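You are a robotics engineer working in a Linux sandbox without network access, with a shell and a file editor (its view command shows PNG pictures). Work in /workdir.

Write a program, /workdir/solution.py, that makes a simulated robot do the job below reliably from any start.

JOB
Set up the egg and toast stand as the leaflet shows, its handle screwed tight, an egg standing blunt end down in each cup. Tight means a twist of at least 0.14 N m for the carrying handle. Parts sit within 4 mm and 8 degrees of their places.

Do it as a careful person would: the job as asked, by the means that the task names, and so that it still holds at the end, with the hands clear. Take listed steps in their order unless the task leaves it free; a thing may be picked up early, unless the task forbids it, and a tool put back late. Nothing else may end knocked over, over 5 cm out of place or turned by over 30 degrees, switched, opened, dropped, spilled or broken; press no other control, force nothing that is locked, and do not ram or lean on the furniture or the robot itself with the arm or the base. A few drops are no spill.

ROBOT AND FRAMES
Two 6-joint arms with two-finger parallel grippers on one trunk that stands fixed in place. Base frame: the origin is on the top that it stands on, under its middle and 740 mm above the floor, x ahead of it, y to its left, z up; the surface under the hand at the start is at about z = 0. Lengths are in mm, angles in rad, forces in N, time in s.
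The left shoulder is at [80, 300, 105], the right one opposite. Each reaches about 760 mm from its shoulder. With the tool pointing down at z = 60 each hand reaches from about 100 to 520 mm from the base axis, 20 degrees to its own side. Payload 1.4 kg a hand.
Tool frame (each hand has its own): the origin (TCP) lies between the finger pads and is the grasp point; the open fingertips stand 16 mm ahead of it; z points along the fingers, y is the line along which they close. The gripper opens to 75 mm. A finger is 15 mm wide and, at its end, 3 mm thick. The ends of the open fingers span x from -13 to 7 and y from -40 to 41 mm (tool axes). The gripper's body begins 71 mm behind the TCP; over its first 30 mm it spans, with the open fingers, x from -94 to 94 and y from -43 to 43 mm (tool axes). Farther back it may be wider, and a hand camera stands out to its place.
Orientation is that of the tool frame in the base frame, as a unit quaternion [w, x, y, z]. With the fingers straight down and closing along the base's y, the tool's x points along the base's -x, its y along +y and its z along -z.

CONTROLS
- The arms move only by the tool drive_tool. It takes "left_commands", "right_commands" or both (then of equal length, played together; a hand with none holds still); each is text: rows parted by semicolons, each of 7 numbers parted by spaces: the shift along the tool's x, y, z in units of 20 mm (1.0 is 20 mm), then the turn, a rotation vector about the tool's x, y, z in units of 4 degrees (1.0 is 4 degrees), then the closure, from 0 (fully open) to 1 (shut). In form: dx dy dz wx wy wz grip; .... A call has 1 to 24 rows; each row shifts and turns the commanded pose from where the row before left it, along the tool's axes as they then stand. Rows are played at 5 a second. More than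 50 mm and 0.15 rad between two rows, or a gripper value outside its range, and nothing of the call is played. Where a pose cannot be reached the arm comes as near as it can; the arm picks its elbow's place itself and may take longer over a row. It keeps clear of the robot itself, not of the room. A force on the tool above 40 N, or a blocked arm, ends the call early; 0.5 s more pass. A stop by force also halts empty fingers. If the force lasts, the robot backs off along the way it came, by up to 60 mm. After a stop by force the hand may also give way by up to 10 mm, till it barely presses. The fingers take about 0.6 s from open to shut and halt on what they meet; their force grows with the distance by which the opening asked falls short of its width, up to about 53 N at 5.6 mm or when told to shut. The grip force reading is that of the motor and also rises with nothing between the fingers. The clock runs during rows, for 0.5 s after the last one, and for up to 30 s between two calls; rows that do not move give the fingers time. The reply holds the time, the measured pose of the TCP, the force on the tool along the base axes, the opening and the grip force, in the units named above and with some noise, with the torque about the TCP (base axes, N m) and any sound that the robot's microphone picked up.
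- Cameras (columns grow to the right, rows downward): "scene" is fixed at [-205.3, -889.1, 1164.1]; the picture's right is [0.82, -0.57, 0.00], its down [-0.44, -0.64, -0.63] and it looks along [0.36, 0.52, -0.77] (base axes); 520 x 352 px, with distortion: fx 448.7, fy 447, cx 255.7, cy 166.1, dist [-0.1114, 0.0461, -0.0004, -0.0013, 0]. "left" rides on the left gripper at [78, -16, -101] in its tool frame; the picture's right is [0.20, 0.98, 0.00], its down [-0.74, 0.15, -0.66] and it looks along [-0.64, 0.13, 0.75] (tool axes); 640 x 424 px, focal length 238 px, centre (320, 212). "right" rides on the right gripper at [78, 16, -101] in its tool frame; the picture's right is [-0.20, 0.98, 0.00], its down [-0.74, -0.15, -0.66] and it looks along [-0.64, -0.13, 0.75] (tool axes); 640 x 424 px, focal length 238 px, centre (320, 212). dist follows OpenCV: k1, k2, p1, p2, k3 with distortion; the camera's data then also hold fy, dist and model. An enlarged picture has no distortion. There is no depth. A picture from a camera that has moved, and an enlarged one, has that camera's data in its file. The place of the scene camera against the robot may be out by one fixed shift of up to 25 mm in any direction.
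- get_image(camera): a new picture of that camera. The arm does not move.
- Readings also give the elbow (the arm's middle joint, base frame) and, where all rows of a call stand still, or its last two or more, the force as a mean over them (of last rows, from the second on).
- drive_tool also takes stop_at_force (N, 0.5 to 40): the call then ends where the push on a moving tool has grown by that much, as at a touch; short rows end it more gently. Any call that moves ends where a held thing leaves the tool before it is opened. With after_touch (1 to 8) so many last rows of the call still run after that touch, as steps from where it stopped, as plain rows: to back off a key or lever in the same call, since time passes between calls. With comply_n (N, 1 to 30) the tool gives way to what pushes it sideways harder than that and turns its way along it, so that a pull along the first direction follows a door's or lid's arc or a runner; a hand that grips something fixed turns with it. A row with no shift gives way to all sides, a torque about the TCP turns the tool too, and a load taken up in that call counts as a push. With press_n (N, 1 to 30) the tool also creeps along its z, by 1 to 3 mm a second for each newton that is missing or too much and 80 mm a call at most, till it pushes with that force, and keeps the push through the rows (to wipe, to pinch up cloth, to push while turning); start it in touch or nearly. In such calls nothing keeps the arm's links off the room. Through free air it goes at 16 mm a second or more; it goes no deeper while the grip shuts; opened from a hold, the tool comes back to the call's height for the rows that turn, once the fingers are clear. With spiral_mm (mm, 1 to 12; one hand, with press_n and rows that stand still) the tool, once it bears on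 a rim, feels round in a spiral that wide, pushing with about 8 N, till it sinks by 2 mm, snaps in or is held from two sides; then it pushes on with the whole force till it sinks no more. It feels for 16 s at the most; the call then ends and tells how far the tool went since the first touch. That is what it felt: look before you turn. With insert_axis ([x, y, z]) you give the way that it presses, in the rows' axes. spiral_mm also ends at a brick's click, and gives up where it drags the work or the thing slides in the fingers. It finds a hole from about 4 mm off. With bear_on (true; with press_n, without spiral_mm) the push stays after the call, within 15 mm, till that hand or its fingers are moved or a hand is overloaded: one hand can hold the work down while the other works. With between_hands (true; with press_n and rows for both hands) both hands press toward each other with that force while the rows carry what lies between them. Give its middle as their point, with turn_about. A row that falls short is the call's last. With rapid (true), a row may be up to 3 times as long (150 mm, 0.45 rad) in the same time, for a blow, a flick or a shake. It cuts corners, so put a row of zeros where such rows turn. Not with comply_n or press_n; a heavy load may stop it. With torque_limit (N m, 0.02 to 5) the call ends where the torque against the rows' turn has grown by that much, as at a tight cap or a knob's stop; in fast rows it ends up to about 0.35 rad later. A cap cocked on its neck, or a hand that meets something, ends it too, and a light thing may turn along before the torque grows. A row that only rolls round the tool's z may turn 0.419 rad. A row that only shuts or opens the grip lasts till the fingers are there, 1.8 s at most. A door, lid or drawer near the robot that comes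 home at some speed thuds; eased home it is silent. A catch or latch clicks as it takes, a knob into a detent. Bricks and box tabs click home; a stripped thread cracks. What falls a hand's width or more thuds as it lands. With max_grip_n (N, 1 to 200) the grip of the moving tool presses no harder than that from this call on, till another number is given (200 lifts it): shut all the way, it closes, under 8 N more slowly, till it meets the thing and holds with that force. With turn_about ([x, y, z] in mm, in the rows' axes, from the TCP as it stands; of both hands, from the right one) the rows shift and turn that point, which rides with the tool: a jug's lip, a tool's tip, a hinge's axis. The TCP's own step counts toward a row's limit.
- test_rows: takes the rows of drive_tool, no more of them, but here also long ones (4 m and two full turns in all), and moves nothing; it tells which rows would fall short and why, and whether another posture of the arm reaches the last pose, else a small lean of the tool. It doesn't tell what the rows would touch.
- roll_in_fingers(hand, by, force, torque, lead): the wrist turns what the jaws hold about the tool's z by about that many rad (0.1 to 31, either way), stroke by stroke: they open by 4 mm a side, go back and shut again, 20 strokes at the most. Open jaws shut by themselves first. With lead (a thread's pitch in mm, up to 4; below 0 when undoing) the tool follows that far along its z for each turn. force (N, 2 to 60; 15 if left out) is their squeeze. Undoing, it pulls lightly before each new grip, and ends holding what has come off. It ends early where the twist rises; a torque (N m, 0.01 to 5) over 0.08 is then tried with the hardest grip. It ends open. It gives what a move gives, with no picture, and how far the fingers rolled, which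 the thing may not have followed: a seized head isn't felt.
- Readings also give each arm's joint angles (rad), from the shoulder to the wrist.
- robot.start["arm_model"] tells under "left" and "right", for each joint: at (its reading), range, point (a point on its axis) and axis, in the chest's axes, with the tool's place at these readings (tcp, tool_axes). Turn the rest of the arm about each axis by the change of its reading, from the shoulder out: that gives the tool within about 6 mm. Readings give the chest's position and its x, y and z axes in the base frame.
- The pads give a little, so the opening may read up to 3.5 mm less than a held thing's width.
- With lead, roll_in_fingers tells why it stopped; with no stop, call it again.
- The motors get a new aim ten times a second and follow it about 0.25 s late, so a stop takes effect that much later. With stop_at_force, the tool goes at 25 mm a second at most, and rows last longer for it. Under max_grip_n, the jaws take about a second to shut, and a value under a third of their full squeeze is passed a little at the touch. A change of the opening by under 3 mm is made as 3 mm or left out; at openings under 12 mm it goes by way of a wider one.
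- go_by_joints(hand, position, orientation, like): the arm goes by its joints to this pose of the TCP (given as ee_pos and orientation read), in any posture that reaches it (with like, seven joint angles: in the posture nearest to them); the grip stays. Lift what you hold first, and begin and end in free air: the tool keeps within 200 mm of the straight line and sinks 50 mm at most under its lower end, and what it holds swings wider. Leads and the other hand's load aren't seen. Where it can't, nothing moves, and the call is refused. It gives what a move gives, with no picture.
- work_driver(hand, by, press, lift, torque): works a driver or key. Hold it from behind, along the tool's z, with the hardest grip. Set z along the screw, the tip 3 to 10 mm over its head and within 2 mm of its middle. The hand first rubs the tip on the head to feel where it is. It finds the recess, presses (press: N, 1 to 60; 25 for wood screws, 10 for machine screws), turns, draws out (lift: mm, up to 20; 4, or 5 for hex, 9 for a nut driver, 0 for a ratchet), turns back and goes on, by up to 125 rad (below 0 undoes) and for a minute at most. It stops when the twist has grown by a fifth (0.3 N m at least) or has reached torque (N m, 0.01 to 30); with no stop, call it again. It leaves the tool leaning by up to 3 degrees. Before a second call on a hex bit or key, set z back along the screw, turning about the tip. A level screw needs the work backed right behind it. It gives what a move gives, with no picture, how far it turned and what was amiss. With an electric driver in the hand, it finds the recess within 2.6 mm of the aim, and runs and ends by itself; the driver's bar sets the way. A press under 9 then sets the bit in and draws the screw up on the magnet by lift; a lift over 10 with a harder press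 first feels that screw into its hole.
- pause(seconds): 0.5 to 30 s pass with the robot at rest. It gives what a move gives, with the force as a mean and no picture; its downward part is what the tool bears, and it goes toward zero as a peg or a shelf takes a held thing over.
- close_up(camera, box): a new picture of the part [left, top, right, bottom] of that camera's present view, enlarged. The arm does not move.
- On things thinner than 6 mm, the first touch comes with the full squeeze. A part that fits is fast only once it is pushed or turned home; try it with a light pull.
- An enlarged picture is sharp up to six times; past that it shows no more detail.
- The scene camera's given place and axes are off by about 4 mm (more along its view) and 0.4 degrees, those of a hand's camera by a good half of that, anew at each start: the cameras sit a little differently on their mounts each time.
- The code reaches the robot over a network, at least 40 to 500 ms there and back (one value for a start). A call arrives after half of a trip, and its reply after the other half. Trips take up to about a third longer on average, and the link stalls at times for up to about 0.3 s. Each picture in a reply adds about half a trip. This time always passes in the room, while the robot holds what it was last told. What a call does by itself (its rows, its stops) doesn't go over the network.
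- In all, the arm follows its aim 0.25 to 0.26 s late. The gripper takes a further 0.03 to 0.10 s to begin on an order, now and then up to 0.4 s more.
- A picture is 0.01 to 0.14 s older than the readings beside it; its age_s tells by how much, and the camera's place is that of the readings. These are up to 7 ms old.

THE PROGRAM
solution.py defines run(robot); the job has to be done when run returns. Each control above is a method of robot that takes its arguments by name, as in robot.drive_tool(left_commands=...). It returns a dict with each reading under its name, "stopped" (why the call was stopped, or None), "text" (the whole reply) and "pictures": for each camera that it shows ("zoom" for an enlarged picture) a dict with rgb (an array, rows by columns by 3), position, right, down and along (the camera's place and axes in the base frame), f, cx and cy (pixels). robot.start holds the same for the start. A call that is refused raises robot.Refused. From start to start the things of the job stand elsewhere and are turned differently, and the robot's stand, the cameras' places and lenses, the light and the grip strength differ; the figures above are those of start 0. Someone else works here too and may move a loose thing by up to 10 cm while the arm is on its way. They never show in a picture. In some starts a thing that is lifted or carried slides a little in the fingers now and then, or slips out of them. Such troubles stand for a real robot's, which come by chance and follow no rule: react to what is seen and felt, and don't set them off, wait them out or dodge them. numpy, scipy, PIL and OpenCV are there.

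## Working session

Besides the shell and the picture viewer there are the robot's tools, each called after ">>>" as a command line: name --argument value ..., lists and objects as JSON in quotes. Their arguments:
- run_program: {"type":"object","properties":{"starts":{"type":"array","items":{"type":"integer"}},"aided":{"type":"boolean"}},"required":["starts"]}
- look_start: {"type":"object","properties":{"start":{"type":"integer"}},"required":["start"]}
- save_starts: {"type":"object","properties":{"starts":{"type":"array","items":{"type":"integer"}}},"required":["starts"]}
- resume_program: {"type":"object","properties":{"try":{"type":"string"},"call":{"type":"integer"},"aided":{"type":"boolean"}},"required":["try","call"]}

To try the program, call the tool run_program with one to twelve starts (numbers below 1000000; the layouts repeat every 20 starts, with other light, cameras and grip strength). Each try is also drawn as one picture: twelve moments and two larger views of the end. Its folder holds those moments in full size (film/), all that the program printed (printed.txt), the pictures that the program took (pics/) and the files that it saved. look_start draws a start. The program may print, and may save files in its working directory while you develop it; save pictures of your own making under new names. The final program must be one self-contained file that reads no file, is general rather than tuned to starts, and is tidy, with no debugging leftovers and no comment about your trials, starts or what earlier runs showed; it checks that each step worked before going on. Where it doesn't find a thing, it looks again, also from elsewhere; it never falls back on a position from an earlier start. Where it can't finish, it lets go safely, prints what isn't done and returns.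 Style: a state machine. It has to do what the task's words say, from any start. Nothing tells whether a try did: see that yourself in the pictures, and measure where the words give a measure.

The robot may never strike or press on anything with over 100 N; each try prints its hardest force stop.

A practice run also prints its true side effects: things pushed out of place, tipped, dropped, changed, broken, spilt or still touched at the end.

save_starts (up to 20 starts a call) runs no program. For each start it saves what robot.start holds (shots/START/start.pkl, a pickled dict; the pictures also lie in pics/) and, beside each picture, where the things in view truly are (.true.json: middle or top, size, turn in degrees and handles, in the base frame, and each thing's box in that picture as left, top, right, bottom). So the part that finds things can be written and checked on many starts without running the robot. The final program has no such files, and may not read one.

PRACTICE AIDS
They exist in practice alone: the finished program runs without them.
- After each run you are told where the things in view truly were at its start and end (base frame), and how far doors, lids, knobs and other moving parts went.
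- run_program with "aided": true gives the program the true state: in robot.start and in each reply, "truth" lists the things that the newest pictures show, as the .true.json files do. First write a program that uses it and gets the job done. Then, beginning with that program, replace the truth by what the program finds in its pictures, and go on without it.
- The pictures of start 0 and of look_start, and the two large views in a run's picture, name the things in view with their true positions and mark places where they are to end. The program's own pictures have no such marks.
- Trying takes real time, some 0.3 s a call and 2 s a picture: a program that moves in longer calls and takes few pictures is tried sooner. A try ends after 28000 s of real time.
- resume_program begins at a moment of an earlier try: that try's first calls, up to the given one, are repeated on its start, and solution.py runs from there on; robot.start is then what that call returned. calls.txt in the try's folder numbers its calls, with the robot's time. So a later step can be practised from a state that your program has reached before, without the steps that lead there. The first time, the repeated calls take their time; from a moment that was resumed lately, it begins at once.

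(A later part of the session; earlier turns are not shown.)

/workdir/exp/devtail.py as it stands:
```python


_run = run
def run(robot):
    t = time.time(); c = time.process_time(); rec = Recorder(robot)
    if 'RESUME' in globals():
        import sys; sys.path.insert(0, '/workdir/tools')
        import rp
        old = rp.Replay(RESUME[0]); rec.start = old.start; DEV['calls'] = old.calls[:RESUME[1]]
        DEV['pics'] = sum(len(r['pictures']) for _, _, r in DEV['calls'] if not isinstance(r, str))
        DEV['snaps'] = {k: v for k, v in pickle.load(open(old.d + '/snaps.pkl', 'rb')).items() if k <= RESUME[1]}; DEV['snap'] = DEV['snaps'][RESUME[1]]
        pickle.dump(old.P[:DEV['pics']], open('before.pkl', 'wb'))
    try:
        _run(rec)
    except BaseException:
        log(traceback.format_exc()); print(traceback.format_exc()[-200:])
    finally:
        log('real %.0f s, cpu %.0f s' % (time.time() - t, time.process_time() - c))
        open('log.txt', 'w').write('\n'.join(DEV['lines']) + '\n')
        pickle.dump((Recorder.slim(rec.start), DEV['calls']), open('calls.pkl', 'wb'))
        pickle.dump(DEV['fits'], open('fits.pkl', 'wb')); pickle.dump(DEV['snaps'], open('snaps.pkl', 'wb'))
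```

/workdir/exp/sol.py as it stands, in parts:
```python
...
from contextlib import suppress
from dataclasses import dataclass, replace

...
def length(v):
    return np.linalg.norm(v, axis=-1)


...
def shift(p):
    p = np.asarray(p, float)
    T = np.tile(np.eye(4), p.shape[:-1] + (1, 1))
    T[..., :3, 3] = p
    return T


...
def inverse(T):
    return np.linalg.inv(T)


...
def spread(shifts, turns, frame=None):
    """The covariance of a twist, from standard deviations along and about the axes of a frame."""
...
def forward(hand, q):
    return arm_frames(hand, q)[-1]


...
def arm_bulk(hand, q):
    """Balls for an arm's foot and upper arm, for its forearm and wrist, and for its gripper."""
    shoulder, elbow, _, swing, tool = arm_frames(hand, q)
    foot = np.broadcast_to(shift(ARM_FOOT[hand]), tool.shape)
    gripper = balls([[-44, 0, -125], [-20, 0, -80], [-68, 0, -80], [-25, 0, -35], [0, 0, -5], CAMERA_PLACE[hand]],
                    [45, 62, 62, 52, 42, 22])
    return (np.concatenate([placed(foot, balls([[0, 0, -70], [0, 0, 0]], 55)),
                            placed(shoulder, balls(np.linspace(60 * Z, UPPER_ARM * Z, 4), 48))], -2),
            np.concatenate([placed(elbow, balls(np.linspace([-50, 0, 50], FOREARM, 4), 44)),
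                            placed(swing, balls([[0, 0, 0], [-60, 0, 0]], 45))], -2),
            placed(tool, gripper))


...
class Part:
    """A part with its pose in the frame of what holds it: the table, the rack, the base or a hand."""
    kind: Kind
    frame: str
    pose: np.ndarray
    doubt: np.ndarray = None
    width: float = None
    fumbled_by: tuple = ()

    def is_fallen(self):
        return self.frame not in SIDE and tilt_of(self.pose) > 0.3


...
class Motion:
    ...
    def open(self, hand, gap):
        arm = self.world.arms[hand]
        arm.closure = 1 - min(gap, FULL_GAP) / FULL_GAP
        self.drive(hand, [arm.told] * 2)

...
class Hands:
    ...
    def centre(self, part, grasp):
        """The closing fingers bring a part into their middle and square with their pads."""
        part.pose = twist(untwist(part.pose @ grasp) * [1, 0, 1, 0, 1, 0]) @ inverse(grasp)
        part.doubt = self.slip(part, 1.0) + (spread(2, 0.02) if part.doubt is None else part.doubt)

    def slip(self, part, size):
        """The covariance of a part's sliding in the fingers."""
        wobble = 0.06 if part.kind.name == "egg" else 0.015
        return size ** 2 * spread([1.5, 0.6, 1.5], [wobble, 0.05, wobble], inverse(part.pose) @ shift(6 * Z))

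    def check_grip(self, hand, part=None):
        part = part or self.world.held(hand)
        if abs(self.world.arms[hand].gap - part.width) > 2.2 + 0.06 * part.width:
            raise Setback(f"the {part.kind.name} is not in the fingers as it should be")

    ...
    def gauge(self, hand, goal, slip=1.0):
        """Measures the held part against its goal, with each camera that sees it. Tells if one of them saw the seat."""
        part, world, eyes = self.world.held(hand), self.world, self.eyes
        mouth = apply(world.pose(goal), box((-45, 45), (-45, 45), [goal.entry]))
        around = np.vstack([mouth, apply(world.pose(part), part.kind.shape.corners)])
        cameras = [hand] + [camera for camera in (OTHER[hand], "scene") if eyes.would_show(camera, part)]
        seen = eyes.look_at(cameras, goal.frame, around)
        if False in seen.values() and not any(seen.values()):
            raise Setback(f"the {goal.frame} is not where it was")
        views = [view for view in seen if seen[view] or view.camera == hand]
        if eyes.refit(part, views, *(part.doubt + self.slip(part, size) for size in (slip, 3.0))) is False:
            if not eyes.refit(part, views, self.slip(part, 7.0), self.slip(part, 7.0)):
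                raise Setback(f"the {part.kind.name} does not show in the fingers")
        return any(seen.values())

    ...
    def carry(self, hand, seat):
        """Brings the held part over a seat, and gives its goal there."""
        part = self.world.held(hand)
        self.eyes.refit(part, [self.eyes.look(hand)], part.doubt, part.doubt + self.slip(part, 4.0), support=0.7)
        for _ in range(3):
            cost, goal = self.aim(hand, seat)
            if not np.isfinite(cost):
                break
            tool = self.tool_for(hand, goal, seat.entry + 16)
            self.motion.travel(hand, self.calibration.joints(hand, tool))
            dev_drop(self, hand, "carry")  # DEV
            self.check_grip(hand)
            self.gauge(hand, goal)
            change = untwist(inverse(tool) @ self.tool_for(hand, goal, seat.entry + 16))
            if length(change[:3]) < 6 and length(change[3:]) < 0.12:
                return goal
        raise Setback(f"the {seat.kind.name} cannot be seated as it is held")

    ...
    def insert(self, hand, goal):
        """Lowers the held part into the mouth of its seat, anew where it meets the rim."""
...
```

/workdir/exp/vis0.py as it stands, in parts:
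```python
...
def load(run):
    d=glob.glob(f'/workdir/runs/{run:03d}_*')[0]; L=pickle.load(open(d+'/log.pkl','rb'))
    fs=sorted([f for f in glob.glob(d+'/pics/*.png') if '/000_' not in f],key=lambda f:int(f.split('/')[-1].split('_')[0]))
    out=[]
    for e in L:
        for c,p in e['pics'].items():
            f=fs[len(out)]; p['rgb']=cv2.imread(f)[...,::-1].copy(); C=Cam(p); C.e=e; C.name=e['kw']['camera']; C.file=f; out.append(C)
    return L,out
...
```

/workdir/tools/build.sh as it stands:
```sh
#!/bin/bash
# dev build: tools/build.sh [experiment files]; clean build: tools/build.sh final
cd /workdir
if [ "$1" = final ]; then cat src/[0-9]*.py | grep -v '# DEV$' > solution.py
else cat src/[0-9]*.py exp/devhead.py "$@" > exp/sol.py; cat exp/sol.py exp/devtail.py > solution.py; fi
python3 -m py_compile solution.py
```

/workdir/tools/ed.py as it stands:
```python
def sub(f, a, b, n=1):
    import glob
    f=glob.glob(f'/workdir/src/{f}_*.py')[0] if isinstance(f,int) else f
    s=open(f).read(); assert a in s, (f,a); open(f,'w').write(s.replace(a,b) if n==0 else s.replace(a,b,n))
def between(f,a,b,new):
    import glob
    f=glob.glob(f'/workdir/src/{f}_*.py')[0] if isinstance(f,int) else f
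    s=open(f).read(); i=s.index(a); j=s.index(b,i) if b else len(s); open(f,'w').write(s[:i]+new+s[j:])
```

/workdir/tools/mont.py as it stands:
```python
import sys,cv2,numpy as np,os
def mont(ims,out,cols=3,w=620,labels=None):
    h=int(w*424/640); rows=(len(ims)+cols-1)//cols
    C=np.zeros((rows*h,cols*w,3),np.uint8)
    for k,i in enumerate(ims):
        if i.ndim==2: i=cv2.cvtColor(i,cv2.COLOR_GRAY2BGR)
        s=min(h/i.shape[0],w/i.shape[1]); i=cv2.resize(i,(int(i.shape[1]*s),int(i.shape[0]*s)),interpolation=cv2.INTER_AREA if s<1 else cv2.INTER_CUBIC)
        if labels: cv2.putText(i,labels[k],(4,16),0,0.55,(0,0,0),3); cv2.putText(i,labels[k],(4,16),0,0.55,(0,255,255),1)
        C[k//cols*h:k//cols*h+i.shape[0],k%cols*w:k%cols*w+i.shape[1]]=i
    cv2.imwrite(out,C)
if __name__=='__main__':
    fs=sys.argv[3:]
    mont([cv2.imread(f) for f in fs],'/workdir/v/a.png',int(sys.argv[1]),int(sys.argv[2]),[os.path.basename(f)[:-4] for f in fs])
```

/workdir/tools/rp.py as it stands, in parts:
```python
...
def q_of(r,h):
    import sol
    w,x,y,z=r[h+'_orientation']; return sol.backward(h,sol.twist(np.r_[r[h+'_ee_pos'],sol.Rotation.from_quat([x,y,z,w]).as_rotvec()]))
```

View /workdir/v/a.png

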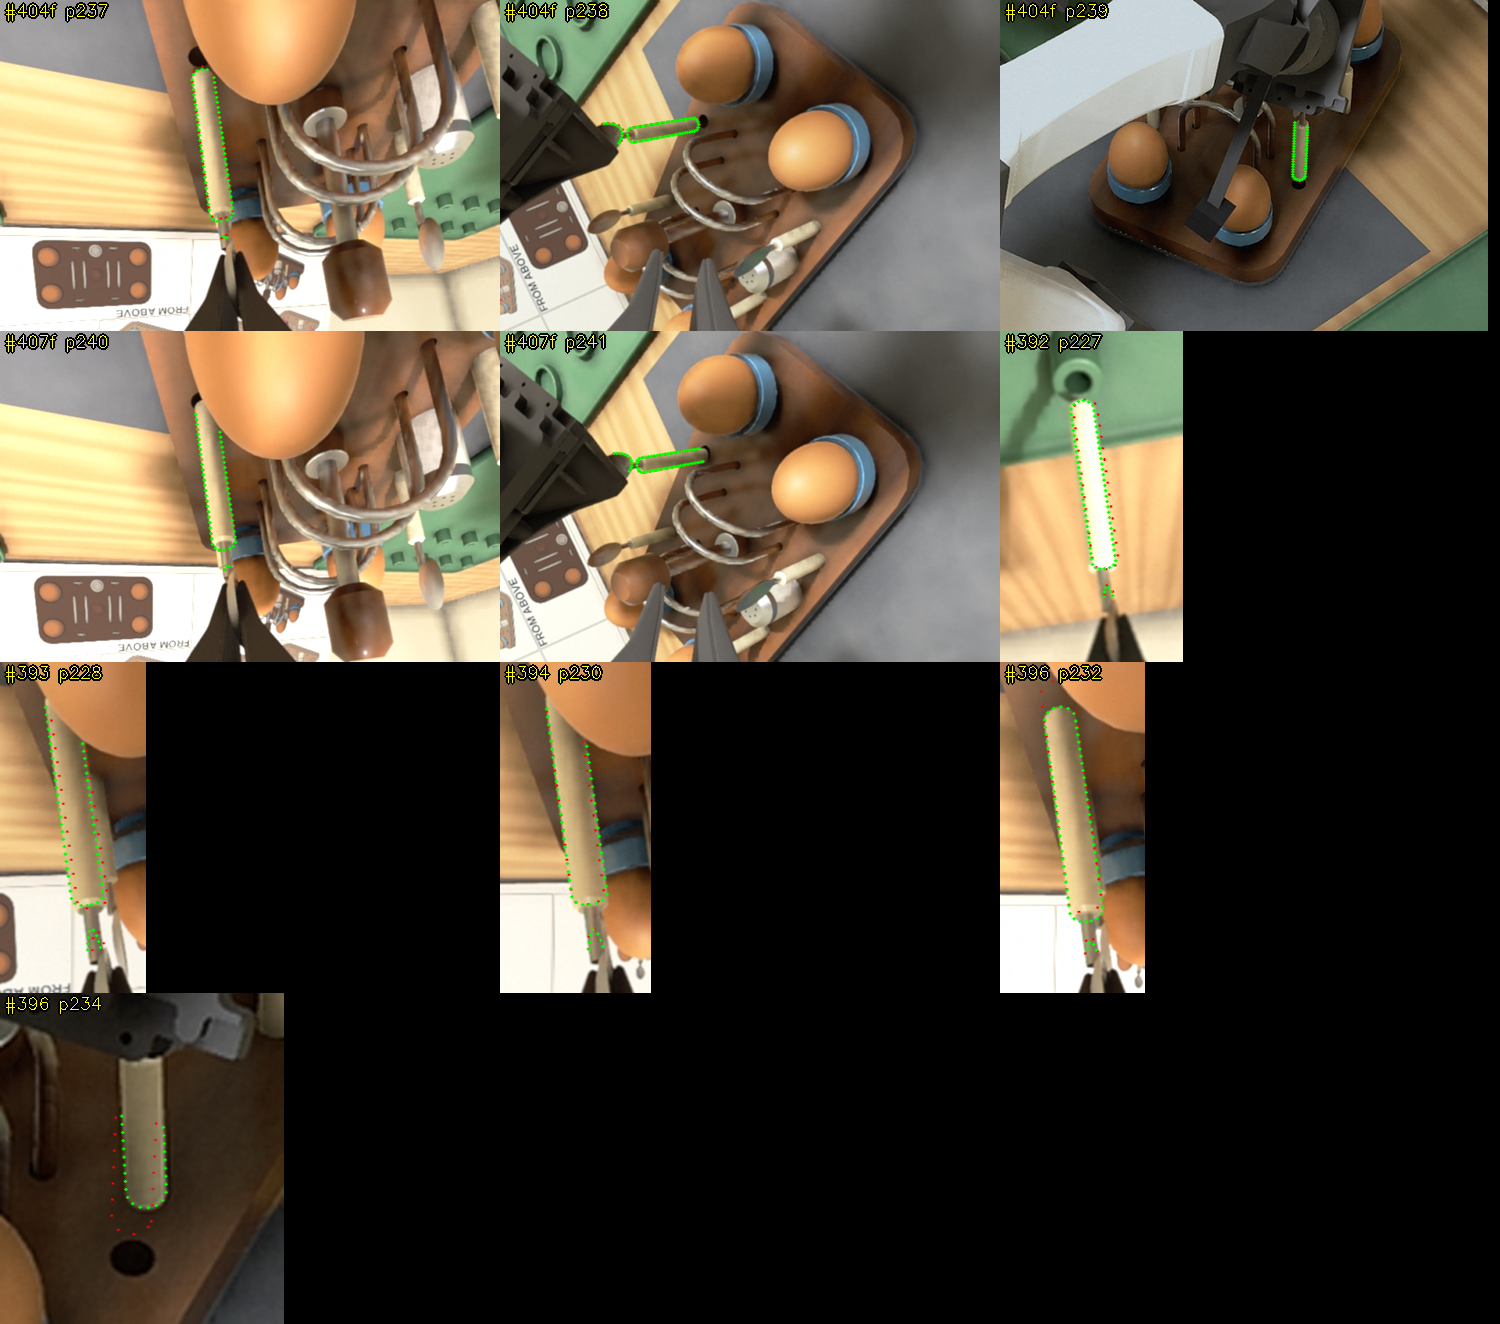

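```bash
cd /workdir && cat > /tmp/r3.py <<'E'
import sys; sys.path.insert(0,'/workdir/tools')
from rp import *
import sol
from sol import *
np.set_printoptions(precision=0,suppress=True)
best=np.full((6,6),999.); 
for d in sorted(glob.glob('/workdir/runs/0[12]*')):
    try: start,calls=pickle.load(open(d+'/calls.pkl','rb'))
    except: continue
    for i,(n,k,r) in enumerate(calls):
        if isinstance(r,str) or r['pictures'] or n!='drive_tool': continue
        h='left' if 'left_commands' in k else 'right'
        q=q_of(r,h)
        if q[2]<2.0 or not np.isfinite(q).all(): continue
        a,_,b=arm_bulk(h,q); G=length(a[:,None,:3]-b[None,:,:3])-a[:,None,3]-b[None,:,3]
        if "robot's body" in r['text']:
            print(d[14:],i+1,q.round(2).tolist(),'gap',round(G.min()),np.unravel_index(G.argmin(),G.shape),forward(h,q)[:3,3])
        else: best=np.minimum(best,G)
print(best)
E
OMP_NUM_THREADS=1 python3 /tmp/r3.py | cut -c1-200 | tail -22
```

```text
023_start8 133 [-0.01, -0.4, 2.35, 1.51, 0.49, 1.35] gap -4 (np.int64(1), np.int64(4)) [ 143. -340.   87.]
023_start8 135 [-0.02, -0.47, 2.35, 1.51, 0.49, 1.34] gap -5 (np.int64(1), np.int64(4)) [ 142. -342.   92.]
023_start8 142 [-0.02, -0.41, 2.35, 1.49, 0.49, 1.34] gap -1 (np.int64(1), np.int64(4)) [ 146. -341.   87.]
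023_start8 150 [0.0, -0.4, 2.34, 1.5, 0.49, 1.35] gap 0 (np.int64(1), np.int64(4)) [ 147. -340.   88.]
023_start8 158 [0.0, -0.41, 2.34, 1.5, 0.49, 1.34] gap 0 (np.int64(1), np.int64(4)) [ 147. -341.   88.]
023_start8 167 [-0.0, -0.42, 2.35, 1.5, 0.49, 1.34] gap -1 (np.int64(1), np.int64(4)) [ 146. -341.   88.]
023_start8 175 [-0.01, -0.41, 2.34, 1.5, 0.49, 1.34] gap 0 (np.int64(1), np.int64(4)) [ 146. -341.   88.]
023_start8 183 [-0.0, -0.41, 2.35, 1.49, 0.49, 1.34] gap -1 (np.int64(1), np.int64(4)) [ 146. -340.   86.]
023_start8 191 [0.01, -0.42, 2.35, 1.49, 0.49, 1.35] gap 0 (np.int64(1), np.int64(4)) [ 147. -340.   87.]
023_start8 199 [-0.0, -0.42, 2.34, 1.5, 0.49, 1.35] gap 0 (np.int64(1), np.int64(4)) [ 147. -340.   90.]
023_start8 206 [-0.01, -0.43, 2.35, 1.49, 0.48, 1.34] gap 1 (np.int64(1), np.int64(4)) [ 149. -340.   88.]
023_start8 214 [0.01, -0.42, 2.35, 1.5, 0.49, 1.35] gap 0 (np.int64(1), np.int64(4)) [ 148. -340.   89.]
023_start8 222 [-0.02, -0.41, 2.34, 1.49, 0.49, 1.33] gap 0 (np.int64(1), np.int64(4)) [ 146. -343.   88.]
023_start8 230 [-0.0, -0.42, 2.35, 1.5, 0.49, 1.34] gap 0 (np.int64(1), np.int64(4)) [ 147. -341.   89.]
026_start108 312 [1.86, -0.23, 2.58, 1.32, 0.84, -0.77] gap 13 (np.int64(1), np.int64(2)) [ 179. -194.  108.]
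[[ 81.  35.  41.  27.  13.  23.]
 [ 32.   4.  16.   5.  -3.   8.]
 [ 44.   9.  31.  20.  21.  -2.]
 [ 73.  45.  63.  66.  69.   9.]
 [112.  89. 104. 120. 128.  23.]
 [161. 141. 151. 176. 188.  72.]]
```

```bash
cd /workdir && cat > /tmp/e.py <<'E'
import sys; sys.path.insert(0,'/workdir/tools')
from ed import *
sub(2,"[-68, 0, -80]","[-80, 0, -80]")
between(8,'''        part.doubt = self.slip(part, 1.0) + (spread(2, 0.02)''','''    def check_grip''','''        part.doubt = self.slipped(part, 1.0)

    def slipped(self, part, size):
        """The covariance of a held part's pose after some sliding in the fingers. A spoon's bowl stays flat on the pads."""
        wobble = 0.06 if part.kind.name == "egg" else 0.015
        sliding = spread([1.5, 0.6, 1.5], [wobble, 0.05, wobble], inverse(part.pose) @ shift(6 * Z))
        freedom = np.r_[np.ones(5), 0.1 if part.kind.name == "spoon" and part.width < 6 else 1]
        return (part.doubt + size ** 2 * sliding) * np.outer(freedom, freedom)

''')
sub(8,"*(part.doubt + self.slip(part, size) for size in (slip, 3.0))","*(self.slipped(part, size) for size in (slip, 3.0))")
sub(8,"self.slip(part, 7.0), self.slip(part, 7.0)","self.slipped(part, 7.0), self.slipped(part, 7.0)")
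sub(8,"part.doubt + self.slip(part, 4.0)","self.slipped(part, 4.0)")
sub(5,"    doubt: np.ndarray = None\n","    doubt: np.ndarray = field(default_factory=lambda: spread(2, 0.02))\n")
sub(1,"import dataclass, replace","import dataclass, field, replace")
E
python3 /tmp/e.py; grep -n "\.slip(\|doubt is None" src/*; grep -ho '"name": "boiled egg"[^}]*"tilt": [0-9.]*' shots/*/pics/*.true.json | grep -o 'tilt": .*' | sort | uniq -c; for d in runs/01[6-9]* runs/02[0-26]*; do grep -H "SETBACK" $d/log.txt | cut -c6-130 | head -3; done | head -50
```

```text
    240 tilt": 0
016_start0/log.txt:152 240s SETBACK the right arm was stopped: None
016_start0/log.txt:210 318s SETBACK the hoop cannot be seated as it is held
016_start0/log.txt:213 319s SETBACK the hoop cannot be seated as it is held
016_start1/log.txt:132 254s SETBACK the right arm was stopped: None
016_start1/log.txt:149 285s SETBACK the right arm was stopped: None
016_start1/log.txt:177 329s SETBACK the right arm was stopped: None
016_start3/log.txt:141 255s SETBACK the base is not where it was
016_start3/log.txt:265 438s SETBACK the hoop does not go in
016_start3/log.txt:317 510s SETBACK the hoop does not go in
017_start13/log.txt:295 422s SETBACK the right arm does not reach
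017_start13/log.txt:349 506s SETBACK the salt pot does not show in the fingers
017_start13/log.txt:358 517s SETBACK the salt pot does not show in the fingers
017_start3/log.txt:244 430s SETBACK the hoop does not go home
017_start3/log.txt:250 437s SETBACK the left arm has no free way
017_start3/log.txt:284 488s SETBACK the right arm has no free way
018_start13/log.txt:268 381s SETBACK the hoop does not go in
018_start13/log.txt:292 408s SETBACK the base is not where it was
018_start13/log.txt:295 410s SETBACK the hoop cannot be seated as it is held
018_start21/log.txt:370 515s SETBACK the hoop does not go in
018_start21/log.txt:480 646s SETBACK the hoop does not go in
018_start21/log.txt:576 746s SETBACK the hoop does not go in
019_start33/log.txt:168 303s SETBACK the hoop or a part near it is not where it was
019_start33/log.txt:181 339s SETBACK the hoop or a part near it is not where it was
019_start33/log.txt:194 374s SETBACK the hoop or a part near it is not where it was
019_start41/log.txt:239 392s SETBACK the hoop or a part near it is not where it was
019_start41/log.txt:250 419s SETBACK the hoop or a part near it is not where it was
019_start41/log.txt:386 613s SETBACK the salt pot or a part near it is not where it was
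020_start22/log.txt:271 486s SETBACK the left arm was stopped: out of reach
020_start22/log.txt:278 497s SETBACK the left arm was stopped: out of reach
020_start22/log.txt:285 510s SETBACK the rack is not where it was
020_start24/log.txt:689 1137s SETBACK the right arm has no free way
020_start24/log.txt:694 1145s SETBACK the right arm has no free way
020_start26/log.txt:273 470s SETBACK the left arm was stopped: out of reach
020_start26/log.txt:671 1040s SETBACK the right arm has no free way
020_start26/log.txt:674 1047s SETBACK the right arm has no free way
021_start27/log.txt:403 661s SETBACK the right arm was stopped: stopped in row 7 (right hand): the held thing left the tool; 
021_start27/log.txt:424 711s SETBACK the right arm was stopped: stopped in row 5 (right hand): the held thing left the tool; 
021_start42/log.txt:231 364s SETBACK the left arm does not reach
021_start42/log.txt:231 364s SETBACK the right arm has no free way
021_start42/log.txt:231 364s SETBACK the right arm has no free way
021_start46/log.txt:263 408s SETBACK the right arm has no free way
021_start46/log.txt:263 408s SETBACK the left arm has no free way
021_start46/log.txt:263 408s SETBACK the left arm has no free way
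022_start40/log.txt:534 782s SETBACK the base is not where it was
022_start40/log.txt:772 1105s SETBACK the base is not where it was
022_start40/log.txt:783 1116s SETBACK the base is not where it was
022_start43/log.txt:365 510s SETBACK the right arm was stopped: stopped in row 6 (right hand): the held thing left the tool; 
022_start62/log.txt:304 557s SETBACK the cup or a part near it is not where it was
022_start62/log.txt:679 1162s SETBACK the base is not where it was
022_start62/log.txt:687 1172s SETBACK the base is not where it was
```

```bash
cd /workdir && tools/build.sh && python3 tools/lint.py | head -20 && OMP_NUM_THREADS=1 timeout 500 python3 tools/planall.py 1 9 14 | cut -c1-200
```

```text
unused: ['force']
unused local contact {'tilt'}
attr? outline mean 226
2265 lines; longest 142
1  R5:1 | R8*b:3 R8:5 R12*b:4 R8:5 R20:5 R28:7 | R10:6 | R0:6 | R8:8 | R5:2 R15:2 R15:2 R15*r:2 R0:2 worst 1.9s 7s
9  R5:1 | R0:5 R8:6 R4:3 R8:4 | R10:6 | R8:2 | R0:7 | R10:2 R10:2 R5:2 R10:3 worst 1.2s 5s
14 [1] R5:1 | Lw52:7 Rw48:5 R24:5 R32:7 | R40:5 | XX | R0:7 | R10:2 R10:2 R15:3 R25:3 worst 1.5s 4s
```

>>> run_program --starts '[116,117,119,104,107,109,101,113]'

```text
start 116: the program ran to its end; ended at 1208 s after 708 calls; force stops 0; side effects: none; picture: runs/027_start116/film.png
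truly, at the start (base frame, mm): cruet base middle [303.0, -161.0, 17.0], turned 0.0 degrees; toast hoop middle [410.0, 190.0, 47.0], turned -93.0 degrees; egg cup middle [262.0, -355.0, 25.0], turned -89.0 degrees; boiled egg middle [452.0, -353.0, 31.0], turned -89.0 degrees; egg spoon middle [237.0, 193.0, 57.0], turned -93.0 degrees; toast hoop middle [408.0, 145.0, 47.0], turned -93.0 degrees; egg cup middle [265.0, -438.0, 25.0], turned -89.0 degrees; boiled egg middle [374.0, -355.0, 31.0], turned -89.0 degrees; egg spoon middle [234.0, 133.0, 57.0], turned -93.0 degrees; toast hoop middle [406.0, 100.0, 47.0], turned -93.0 degrees; egg cup middle [231.0, -556.0, 25.0], turned -76.0 degrees; boiled egg middle [454.0, -433.0, 31.0], turned -89.0 degrees; egg spoon middle [231.0, 73.0, 57.0], turned -93.0 degrees; toast hoop middle [404.0, 55.0, 47.0], turned -93.0 degrees; egg cup middle [351.0, -523.0, 25.0], turned -89.0 degrees; boiled egg middle [376.0, -435.0, 31.0], turned -89.0 degrees
truly, at the end (base frame, mm): cruet base middle [303.0, -161.0, 17.0], turned 0.0 degrees; toast hoop middle [351.0, -162.0, 51.0], turned 180.0 degrees; egg cup middle [395.0, -202.0, 29.0], turned -59.0 degrees; boiled egg middle [211.0, -121.0, 64.0], turned 0.0 degrees; egg spoon middle [264.0, -220.0, 61.0], turned 180.0 degrees; toast hoop middle [255.0, -162.0, 51.0], turned 180.0 degrees; egg cup middle [396.0, -121.0, 29.0], turned 18.0 degrees; boiled egg middle [396.0, -202.0, 63.0], turned -59.0 degrees; egg spoon middle [266.0, -102.0, 61.0], turned 180.0 degrees; toast hoop middle [278.0, -161.0, 51.0], turned 180.0 degrees; egg cup middle [211.0, -121.0, 29.0], turned 103.0 degrees; boiled egg middle [210.0, -201.0, 64.0], turned -73.0 degrees; egg spoon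 middle [341.0, -221.0, 61.0], turned 180.0 degrees; toast hoop middle [328.0, -162.0, 51.0], turned 180.0 degrees; egg cup middle [210.0, -201.0, 29.0], turned -59.0 degrees; boiled egg middle [397.0, -121.0, 63.0], turned -151.0 degrees
The stand is set up.

start 117: the program ran to its end; ended at 1101 s after 751 calls; force stops 0; side effects: none; picture: runs/027_start117/film.png
truly, at the start (base frame, mm): cruet base middle [391.0, -194.0, 17.0], turned -85.0 degrees; toast hoop middle [435.0, 202.0, 47.0], turned -98.0 degrees; egg cup middle [287.0, -365.0, 25.0], turned 8.0 degrees; boiled egg middle [463.0, -400.0, 31.0], turned -90.0 degrees; egg spoon middle [263.0, 222.0, 57.0], turned -98.0 degrees; toast hoop middle [429.0, 158.0, 47.0], turned -98.0 degrees; egg cup middle [273.0, -480.0, 25.0], turned -90.0 degrees; egg spoon middle [255.0, 163.0, 57.0], turned -98.0 degrees; toast hoop middle [422.0, 113.0, 47.0], turned -98.0 degrees; egg cup middle [292.0, -604.0, 25.0], turned 174.0 degrees; boiled egg middle [463.0, -480.0, 31.0], turned -90.0 degrees; egg spoon middle [246.0, 103.0, 57.0], turned -98.0 degrees; toast hoop middle [416.0, 69.0, 47.0], turned -98.0 degrees; egg cup middle [357.0, -567.0, 25.0], turned -90.0 degrees; boiled egg middle [385.0, -480.0, 31.0], turned -90.0 degrees; egg spoon middle [238.0, 44.0, 57.0], turned -98.0 degrees
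truly, at the end (base frame, mm): cruet base middle [391.0, -194.0, 17.0], turned -85.0 degrees; toast hoop middle [388.0, -170.0, 51.0], turned -85.0 degrees; egg cup middle [423.0, -98.0, 29.0], turned 43.0 degrees; boiled egg middle [424.0, -98.0, 63.0], turned -41.0 degrees; egg spoon middle [328.0, -161.0, 61.0], turned -85.0 degrees; toast hoop middle [387.0, -147.0, 51.0], turned -85.0 degrees; egg cup middle [438.0, -284.0, 29.0], turned -86.0 degrees; boiled egg middle [343.0, -105.0, 64.0], turned 94.0 degrees; egg spoon middle [335.0, -236.0, 61.0], turned -86.0 degrees; toast hoop middle [394.0, -242.0, 51.0], turned -86.0 degrees; egg cup middle [343.0, -105.0, 29.0], turned 14.0 degrees; boiled egg middle [359.0, -290.0, 63.0], turned -160.0 degrees; egg spoon middle [452.0, -227.0, 61.0], turned -86.0 degrees; toast hoop middle [392.0, -222.0, 51.0], turned -85.0 degrees; egg cup middle [358.0, -290.0, 29.0], turned -130.0 degrees; boiled egg middle [438.0, -284.0, 63.0], turned -41.0 degrees
Setback: the spoon is not in the fingers as it should be
Setback: something is in the way of the spoon
The stand is set up.

start 119: the program ran to its end; ended at 1079 s after 678 calls; force stops 0; side effects: none; picture: runs/027_start119/film.png
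truly, at the start (base frame, mm): cruet base middle [339.0, -179.0, 17.0], turned 109.0 degrees; toast hoop middle [393.0, 210.0, 47.0], turned -90.0 degrees; egg cup middle [223.0, -397.0, 25.0], turned -90.0 degrees; boiled egg middle [413.0, -400.0, 31.0], turned -90.0 degrees; egg spoon middle [220.0, 205.0, 57.0], turned -90.0 degrees; toast hoop middle [393.0, 165.0, 47.0], turned -90.0 degrees; egg cup middle [231.0, -512.0, 25.0], turned 25.0 degrees; boiled egg middle [335.0, -400.0, 31.0], turned -90.0 degrees; egg spoon middle [220.0, 145.0, 57.0], turned -90.0 degrees; toast hoop middle [393.0, 120.0, 47.0], turned -90.0 degrees; egg cup middle [183.0, -589.0, 25.0], turned 44.0 degrees; boiled egg middle [413.0, -480.0, 31.0], turned -90.0 degrees; egg spoon middle [220.0, 85.0, 57.0], turned -90.0 degrees; toast hoop middle [393.0, 75.0, 47.0], turned -90.0 degrees; egg cup middle [307.0, -567.0, 25.0], turned -90.0 degrees; boiled egg middle [335.0, -480.0, 31.0], turned -90.0 degrees
truly, at the end (base frame, mm): cruet base middle [339.0, -179.0, 17.0], turned 109.0 degrees; toast hoop middle [330.0, -155.0, 51.0], turned -71.0 degrees; egg cup middle [345.0, -78.0, 29.0], turned 4.0 degrees; boiled egg middle [407.0, -253.0, 64.0], turned -163.0 degrees; egg spoon middle [296.0, -234.0, 61.0], turned -71.0 degrees; toast hoop middle [323.0, -134.0, 51.0], turned -71.0 degrees; egg cup middle [407.0, -253.0, 29.0], turned 60.0 degrees; boiled egg middle [346.0, -78.0, 63.0], turned -24.0 degrees; egg spoon middle [270.0, -163.0, 61.0], turned -71.0 degrees; toast hoop middle [356.0, -224.0, 51.0], turned -70.0 degrees; egg cup middle [270.0, -105.0, 29.0], turned -147.0 degrees; boiled egg middle [332.0, -280.0, 64.0], turned -25.0 degrees; egg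 spoon middle [407.0, -195.0, 61.0], turned -71.0 degrees; toast hoop middle [346.0, -200.0, 51.0], turned -71.0 degrees; egg cup middle [332.0, -280.0, 29.0], turned -86.0 degrees; boiled egg middle [270.0, -105.0, 63.0], turned 0.0 degrees
Setback: the right arm was stopped: stopped in row 1 (right hand): the held thing left the tool; the commanded pose is now the measured one
The stand is set up.

start 104: the program ran to its end; ended at 992 s after 673 calls; force stops 0; side effects: none; picture: runs/027_start104/film.png
truly, at the start (base frame, mm): cruet base middle [338.0, -147.0, 17.0], turned 5.0 degrees; toast hoop middle [440.0, 200.0, 47.0], turned -93.0 degrees; egg cup middle [273.0, -397.0, 25.0], turned -90.0 degrees; boiled egg middle [463.0, -400.0, 31.0], turned -90.0 degrees; egg spoon middle [267.0, 204.0, 57.0], turned -93.0 degrees; toast hoop middle [438.0, 155.0, 47.0], turned -93.0 degrees; egg cup middle [273.0, -480.0, 25.0], turned -90.0 degrees; boiled egg middle [385.0, -400.0, 31.0], turned -90.0 degrees; egg spoon middle [264.0, 144.0, 57.0], turned -93.0 degrees; toast hoop middle [436.0, 110.0, 47.0], turned -93.0 degrees; egg cup middle [133.0, -463.0, 21.0], turned 153.0 degrees; boiled egg middle [463.0, -480.0, 31.0], turned -90.0 degrees; egg spoon middle [261.0, 84.0, 57.0], turned -93.0 degrees; toast hoop middle [433.0, 65.0, 47.0], turned -93.0 degrees; egg cup middle [357.0, -567.0, 25.0], turned -90.0 degrees; boiled egg middle [385.0, -480.0, 31.0], turned -90.0 degrees
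truly, at the end (base frame, mm): cruet base middle [338.0, -147.0, 17.0], turned 5.0 degrees; toast hoop middle [365.0, -144.0, 51.0], turned 5.0 degrees; egg cup middle [434.0, -179.0, 29.0], turned -86.0 degrees; boiled egg middle [242.0, -115.0, 64.0], turned 79.0 degrees; egg spoon middle [305.0, -208.0, 61.0], turned -175.0 degrees; toast hoop middle [388.0, -142.0, 51.0], turned -175.0 degrees; egg cup middle [242.0, -115.0, 29.0], turned 64.0 degrees; boiled egg middle [428.0, -99.0, 63.0], turned -117.0 degrees; egg spoon middle [295.0, -91.0, 61.0], turned -175.0 degrees; toast hoop middle [290.0, -150.0, 51.0], turned -175.0 degrees; egg cup middle [427.0, -99.0, 29.0], turned -127.0 degrees; boiled egg middle [250.0, -194.0, 63.0], turned 112.0 degrees; egg spoon middle [381.0, -202.0, 61.0], turned -175.0 degrees; toast hoop middle [313.0, -148.0, 51.0], turned -175.0 degrees; egg cup middle [249.0, -195.0, 29.0], turned -41.0 degrees; boiled egg middle [434.0, -179.0, 63.0], turned -67.0 degrees
The stand is set up.

start 107: the program ran to its end; ended at 1171 s after 705 calls; force stops 0; side effects: none; picture: runs/027_start107/film.png
truly, at the start (base frame, mm): cruet base middle [350.0, -270.0, 17.0], turned -6.0 degrees; toast hoop middle [435.0, 159.0, 47.0], turned -91.0 degrees; egg cup middle [263.0, -441.0, 25.0], turned -88.0 degrees; boiled egg middle [453.0, -437.0, 31.0], turned -88.0 degrees; egg spoon middle [262.0, 156.0, 57.0], turned -91.0 degrees; toast hoop middle [434.0, 114.0, 47.0], turned -91.0 degrees; egg cup middle [267.0, -547.0, 25.0], turned -141.0 degrees; boiled egg middle [375.0, -440.0, 31.0], turned -88.0 degrees; egg spoon middle [261.0, 96.0, 57.0], turned -91.0 degrees; toast hoop middle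 [434.0, 69.0, 47.0], turned -91.0 degrees; egg cup middle [236.0, -647.0, 25.0], turned 142.0 degrees; boiled egg middle [456.0, -517.0, 31.0], turned -88.0 degrees; egg spoon middle [260.0, 36.0, 57.0], turned -91.0 degrees; toast hoop middle [433.0, 24.0, 47.0], turned -91.0 degrees; boiled egg middle [378.0, -520.0, 31.0], turned -88.0 degrees; egg spoon middle [259.0, -24.0, 57.0], turned -91.0 degrees
truly, at the end (base frame, mm): cruet base middle [350.0, -270.0, 17.0], turned -6.0 degrees; toast hoop middle [303.0, -266.0, 51.0], turned 174.0 degrees; egg cup middle [447.0, -240.0, 29.0], turned -78.0 degrees; boiled egg middle [262.0, -221.0, 63.0], turned 40.0 degrees; egg spoon middle [307.0, -324.0, 61.0], turned 174.0 degrees; toast hoop middle [398.0, -274.0, 51.0], turned -6.0 degrees; egg cup middle [438.0, -319.0, 29.0], turned -90.0 degrees; boiled egg middle [447.0, -240.0, 63.0], turned -48.0 degrees; egg spoon middle [318.0, -208.0, 61.0], turned 174.0 degrees; toast hoop middle [326.0, -267.0, 51.0], turned 174.0 degrees; egg cup middle [262.0, -222.0, 29.0], turned -44.0 degrees; boiled egg middle [456.0, -517.0, 31.0], turned -88.0 degrees; egg spoon middle [382.0, -333.0, 61.0], turned 174.0 degrees; toast hoop middle [375.0, -273.0, 51.0], turned 174.0 degrees; egg cup middle [389.0, -562.0, 24.0], turned -77.0 degrees; boiled egg middle [439.0, -319.0, 63.0], turned -1.0 degrees
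Setback: the right arm was stopped: stopped in row 7 (right hand): the held thing left the tool; the commanded pose is now the measured one
Not done: cup, egg.

start 109: the program ran to its end; ended at 975 s after 726 calls; force stops 0; side effects: none; picture: runs/027_start109/film.png
truly, at the start (base frame, mm): cruet base middle [279.0, -283.0, 17.0], turned -92.0 degrees; toast hoop middle [301.0, 108.0, 47.0], turned -87.0 degrees; egg cup middle [173.0, -497.0, 25.0], turned -90.0 degrees; boiled egg middle [362.0, -464.0, 31.0], turned 107.0 degrees; egg spoon middle [128.0, 93.0, 57.0], turned -87.0 degrees; toast hoop middle [304.0, 63.0, 47.0], turned -87.0 degrees; egg cup middle [173.0, -580.0, 25.0], turned -90.0 degrees; boiled egg middle [285.0, -500.0, 31.0], turned -90.0 degrees; egg spoon middle [132.0, 33.0, 57.0], turned -87.0 degrees; toast hoop middle [306.0, 18.0, 47.0], turned -87.0 degrees; egg cup middle [-43.0, -547.0, 21.0], turned 128.0 degrees; boiled egg middle [363.0, -580.0, 31.0], turned -90.0 degrees; egg spoon middle [136.0, -27.0, 57.0], turned -87.0 degrees; egg cup middle [284.0, -673.0, 25.0], turned -154.0 degrees; boiled egg middle [285.0, -580.0, 31.0], turned -90.0 degrees; egg spoon middle [139.0, -87.0, 57.0], turned -87.0 degrees
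truly, at the end (base frame, mm): cruet base middle [279.0, -283.0, 17.0], turned -92.0 degrees; toast hoop middle [278.0, -311.0, 51.0], turned 88.0 degrees; egg cup middle [321.0, -192.0, 29.0], turned -3.0 degrees; boiled egg middle [317.0, -377.0, 63.0], turned 88.0 degrees; egg spoon middle [219.0, -320.0, 61.0], turned -91.0 degrees; toast hoop middle [278.0, -331.0, 51.0], turned 88.0 degrees; egg cup middle [241.0, -190.0, 29.0], turned 41.0 degrees; boiled egg middle [321.0, -192.0, 63.0], turned -18.0 degrees; egg spoon middle [221.0, -243.0, 61.0], turned -91.0 degrees; toast hoop middle [281.0, -235.0, 51.0], turned -91.0 degrees; egg cup middle [317.0, -377.0, 29.0], turned -143.0 degrees; boiled egg middle [236.0, -375.0, 64.0], turned -106.0 degrees; egg spoon middle [337.0, -323.0, 61.0], turned -92.0 degrees; toast hoop middle [280.0, -255.0, 51.0], turned -92.0 degrees; egg cup middle [236.0, -375.0, 29.0], turned -65.0 degrees; boiled egg middle [241.0, -189.0, 64.0], turned 43.0 degrees
The stand is set up.

start 101: the program ran to its end; ended at 1090 s after 737 calls; force stops 0; side effects: none; picture: runs/027_start101/film.png
truly, at the start (base frame, mm): cruet base middle [264.0, -287.0, 17.0], turned 176.0 degrees; toast hoop middle [385.0, 98.0, 47.0], turned -90.0 degrees; egg cup middle [223.0, -497.0, 25.0], turned -90.0 degrees; boiled egg middle [413.0, -500.0, 31.0], turned -90.0 degrees; egg spoon middle [212.0, 93.0, 57.0], turned -90.0 degrees; toast hoop middle [386.0, 53.0, 47.0], turned -90.0 degrees; egg cup middle [223.0, -580.0, 25.0], turned -90.0 degrees; boiled egg middle [335.0, -500.0, 31.0], turned -90.0 degrees; egg spoon middle [213.0, 33.0, 57.0], turned -90.0 degrees; toast hoop middle [386.0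, 8.0, 47.0], turned -90.0 degrees; egg cup middle [53.0, -645.0, 21.0], turned 142.0 degrees; boiled egg middle [413.0, -580.0, 31.0], turned -90.0 degrees; egg spoon middle [213.0, -27.0, 57.0], turned -90.0 degrees; toast hoop middle [386.0, -37.0, 47.0], turned -90.0 degrees; egg cup middle [303.0, -649.0, 25.0], turned 14.0 degrees; boiled egg middle [335.0, -580.0, 31.0], turned -90.0 degrees
truly, at the end (base frame, mm): cruet base middle [264.0, -287.0, 17.0], turned 176.0 degrees; toast hoop middle [216.0, -284.0, 51.0], turned -4.0 degrees; egg cup middle [359.0, -253.0, 29.0], turned -18.0 degrees; boiled egg middle [174.0, -241.0, 63.0], turned 99.0 degrees; egg spoon middle [222.0, -343.0, 61.0], turned 177.0 degrees; toast hoop middle [315.0, -290.0, 51.0], turned -4.0 degrees; egg cup middle [353.0, -333.0, 29.0], turned -94.0 degrees; boiled egg middle [360.0, -253.0, 63.0], turned -51.0 degrees; egg spoon middle [230.0, -225.0, 61.0], turned 176.0 degrees; toast hoop middle [239.0, -285.0, 51.0], turned -4.0 degrees; egg cup middle [174.0, -241.0, 29.0], turned -12.0 degrees; boiled egg middle [169.0, -320.0, 63.0], turned -23.0 degrees; egg spoon middle [298.0, -348.0, 61.0], turned 176.0 degrees; toast hoop middle [291.0, -289.0, 51.0], turned 176.0 degrees; egg cup middle [169.0, -320.0, 29.0], turned 82.0 degrees; boiled egg middle [353.0, -334.0, 63.0], turned 146.0 degrees
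The stand is set up.

start 113: the program ran to its end; ended at 1038 s after 629 calls; force stops 0; side effects: none; picture: runs/027_start113/film.png
truly, at the start (base frame, mm): cruet base middle [332.0, -233.0, 17.0], turned -14.0 degrees; toast hoop middle [424.0, 168.0, 47.0], turned -94.0 degrees; egg cup middle [265.0, -445.0, 25.0], turned -90.0 degrees; boiled egg middle [455.0, -447.0, 31.0], turned -90.0 degrees; egg spoon middle [252.0, 176.0, 57.0], turned -94.0 degrees; toast hoop middle [421.0, 123.0, 47.0], turned -94.0 degrees; egg cup middle [265.0, -528.0, 25.0], turned -90.0 degrees; boiled egg middle [377.0, -447.0, 31.0], turned -90.0 degrees; egg spoon middle [247.0, 116.0, 57.0], turned -94.0 degrees; toast hoop middle [418.0, 78.0, 47.0], turned -94.0 degrees; egg cup middle [257.0, -651.0, 25.0], turned 153.0 degrees; boiled egg middle [455.0, -527.0, 31.0], turned -90.0 degrees; egg spoon middle [243.0, 56.0, 57.0], turned -94.0 degrees; toast hoop middle [414.0, 33.0, 47.0], turned -94.0 degrees; egg cup middle [383.0, -600.0, 25.0], turned 49.0 degrees; boiled egg middle [377.0, -527.0, 31.0], turned -90.0 degrees
truly, at the end (base frame, mm): cruet base middle [332.0, -233.0, 17.0], turned -14.0 degrees; toast hoop middle [282.0, -221.0, 51.0], turned 166.0 degrees; egg cup middle [431.0, -215.0, 29.0], turned -58.0 degrees; boiled egg middle [252.0, -172.0, 63.0], turned 122.0 degrees; egg spoon middle [281.0, -281.0, 61.0], turned 166.0 degrees; toast hoop middle [379.0, -244.0, 51.0], turned -13.0 degrees; egg cup middle [412.0, -293.0, 29.0], turned -30.0 degrees; boiled egg middle [431.0, -215.0, 63.0], turned -74.0 degrees; egg spoon middle [309.0, -167.0, 61.0], turned 166.0 degrees; toast hoop middle [308.0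, -226.0, 51.0], turned 167.0 degrees; egg cup middle [251.0, -173.0, 29.0], turned -25.0 degrees; boiled egg middle [232.0, -249.0, 63.0], turned -117.0 degrees; egg spoon middle [355.0, -299.0, 61.0], turned 166.0 degrees; toast hoop middle [356.0, -239.0, 51.0], turned -14.0 degrees; egg cup middle [232.0, -249.0, 29.0], turned 81.0 degrees; boiled egg middle [412.0, -293.0, 63.0], turned -135.0 degrees
The stand is set up.
```

```bash
cd /workdir; grep -n "SETBACK\|LOST\|FALLEN\|NO OPT\|PLAN cup\|FINAL" runs/027_start107/log.txt | cut -c1-200; echo; grep -n "SETBACK\|LOST\|FALLEN\|NO OPT\|PLAN spoon" runs/027_start117/log.txt runs/027_start119/log.txt | cut -c15-200; python3 tools/sum.py 27 | grep FINAL
```

```text
416:373 670s PLAN cup right 44.50 8 [-0.7 0.4 40.9] to base [93.0 40.0] 0 False 2.32
465:420 728s PLAN cup right 44.50 8 [-0.6 0.6 40.9] to base [93.0 -40.0] 0 False 2.44
493:445 764s PLAN cup right 44.50 8 [-0.4 0.7 40.9] to base [-93.0 40.0] 0 False 2.18
527:476 808s PLAN cup right 44.50 24 [-1.2 2.1 40.5] to base [-93.0 -40.0] 0 False 2.97
535:489 831s SETBACK the right arm was stopped: stopped in row 7 (right hand): the held thing left the tool; the commanded pose is now the measured one
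537:490 834s LOST cup [356.4 -523.0 112.7]
557:500 856s FALLEN cup [389.4 -562.7 25.5] 73.71 12.41 [0.84 0.84 0.00] #330
567:500 856s NO OPTIONS cup
843:705 1171s FINAL xxxxxxxxx-xxx-xxxx

117/log.txt:574:522 786s PLAN spoon right 4.00 15 [-1.3 0.0 92.8] to base [-38.0 59.0] 0 False 3.00
117/log.txt:611:559 834s PLAN spoon right 4.00 10 [-0.9 0.0 92.9] to base [38.0 59.0] 0 False 3.76
117/log.txt:642:581 863s PLAN spoon left 4.00 35 [2.9 -0.0 92.1] to base [-38.0 -59.0] 0 False 4.38
117/log.txt:702:636 930s PLAN spoon right 4.00 25 [-2.1 0.0 92.5] to base [38.0 -59.0] 0 False 3.44
117/log.txt:710:646 955s SETBACK the spoon is not in the fingers as it should be
117/log.txt:712:647 958s LOST spoon [260.9 163.8 5.0]
117/log.txt:725:656 977s PLAN spoon right 4.00 35 [-2.9 0.0 92.1] to base [38.0 -59.0] 0 False 5.24
117/log.txt:744:678 1010s SETBACK something is in the way of the spoon
119/log.txt:71:34 85s FALLEN cup [180.0 -592.9 23.1] 5.13 70.51 [0.62 1.00 0.00] #45
119/log.txt:525:474 768s SETBACK the right arm was stopped: stopped in row 1 (right hand): the held thing left the tool; the commanded pose is now the measured one
119/log.txt:527:475 771s LOST egg [333.1 -481.5 12.7]
119/log.txt:558:484 790s FALLEN egg [328.8 -479.9 30.4] 44.13 169.92 [1.00 1.00 1.00] #326
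119/log.txt:635:553 890s PLAN spoon right 4.00 5 [-0.4 0.0 93.0] to base [38.0 -59.0] 0 False 3.02
119/log.txt:665:579 929s PLAN spoon right 4.00 10 [-0.9 0.0 92.9] to base [-38.0 -59.0] 0 False 3.25
119/log.txt:698:610 971s PLAN spoon right 4.00 20 [-1.7 0.0 92.7] to base [38.0 59.0] 0 False 3.27
119/log.txt:730:637 1008s PLAN spoon right 4.00 30 [-2.5 0.0 92.3] to base [-38.0 59.0] 0 False 5.02
  737 1090s FINAL xxxxxxxxxxxxxxxxxx worst 2.5 -0.1 5 1
  673 992s FINAL xxxxxxxxxxxxxxxxxx worst 2.1 -0.1 4 1
  705 1171s FINAL xxxxxxxxx-xxx-xxxx worst 2.0 0.2 2 2
  726 975s FINAL xxxxxxxxxxxxxxxxxx worst 2.1 0.8 5 1
  629 1038s FINAL xxxxxxxxxxxxxxxxxx worst 2.1 0.6 5 2
  708 1208s FINAL xxxxxxxxxxxxxxxxxx worst 2.3 0.7 3 2
  751 1100s FINAL xxxxxxxxxxxxxxxxxx worst 1.7 0.8 4 1
  678 1078s FINAL xxxxxxxxxxxxxxxxxx worst 1.6 1.1 5 4
```

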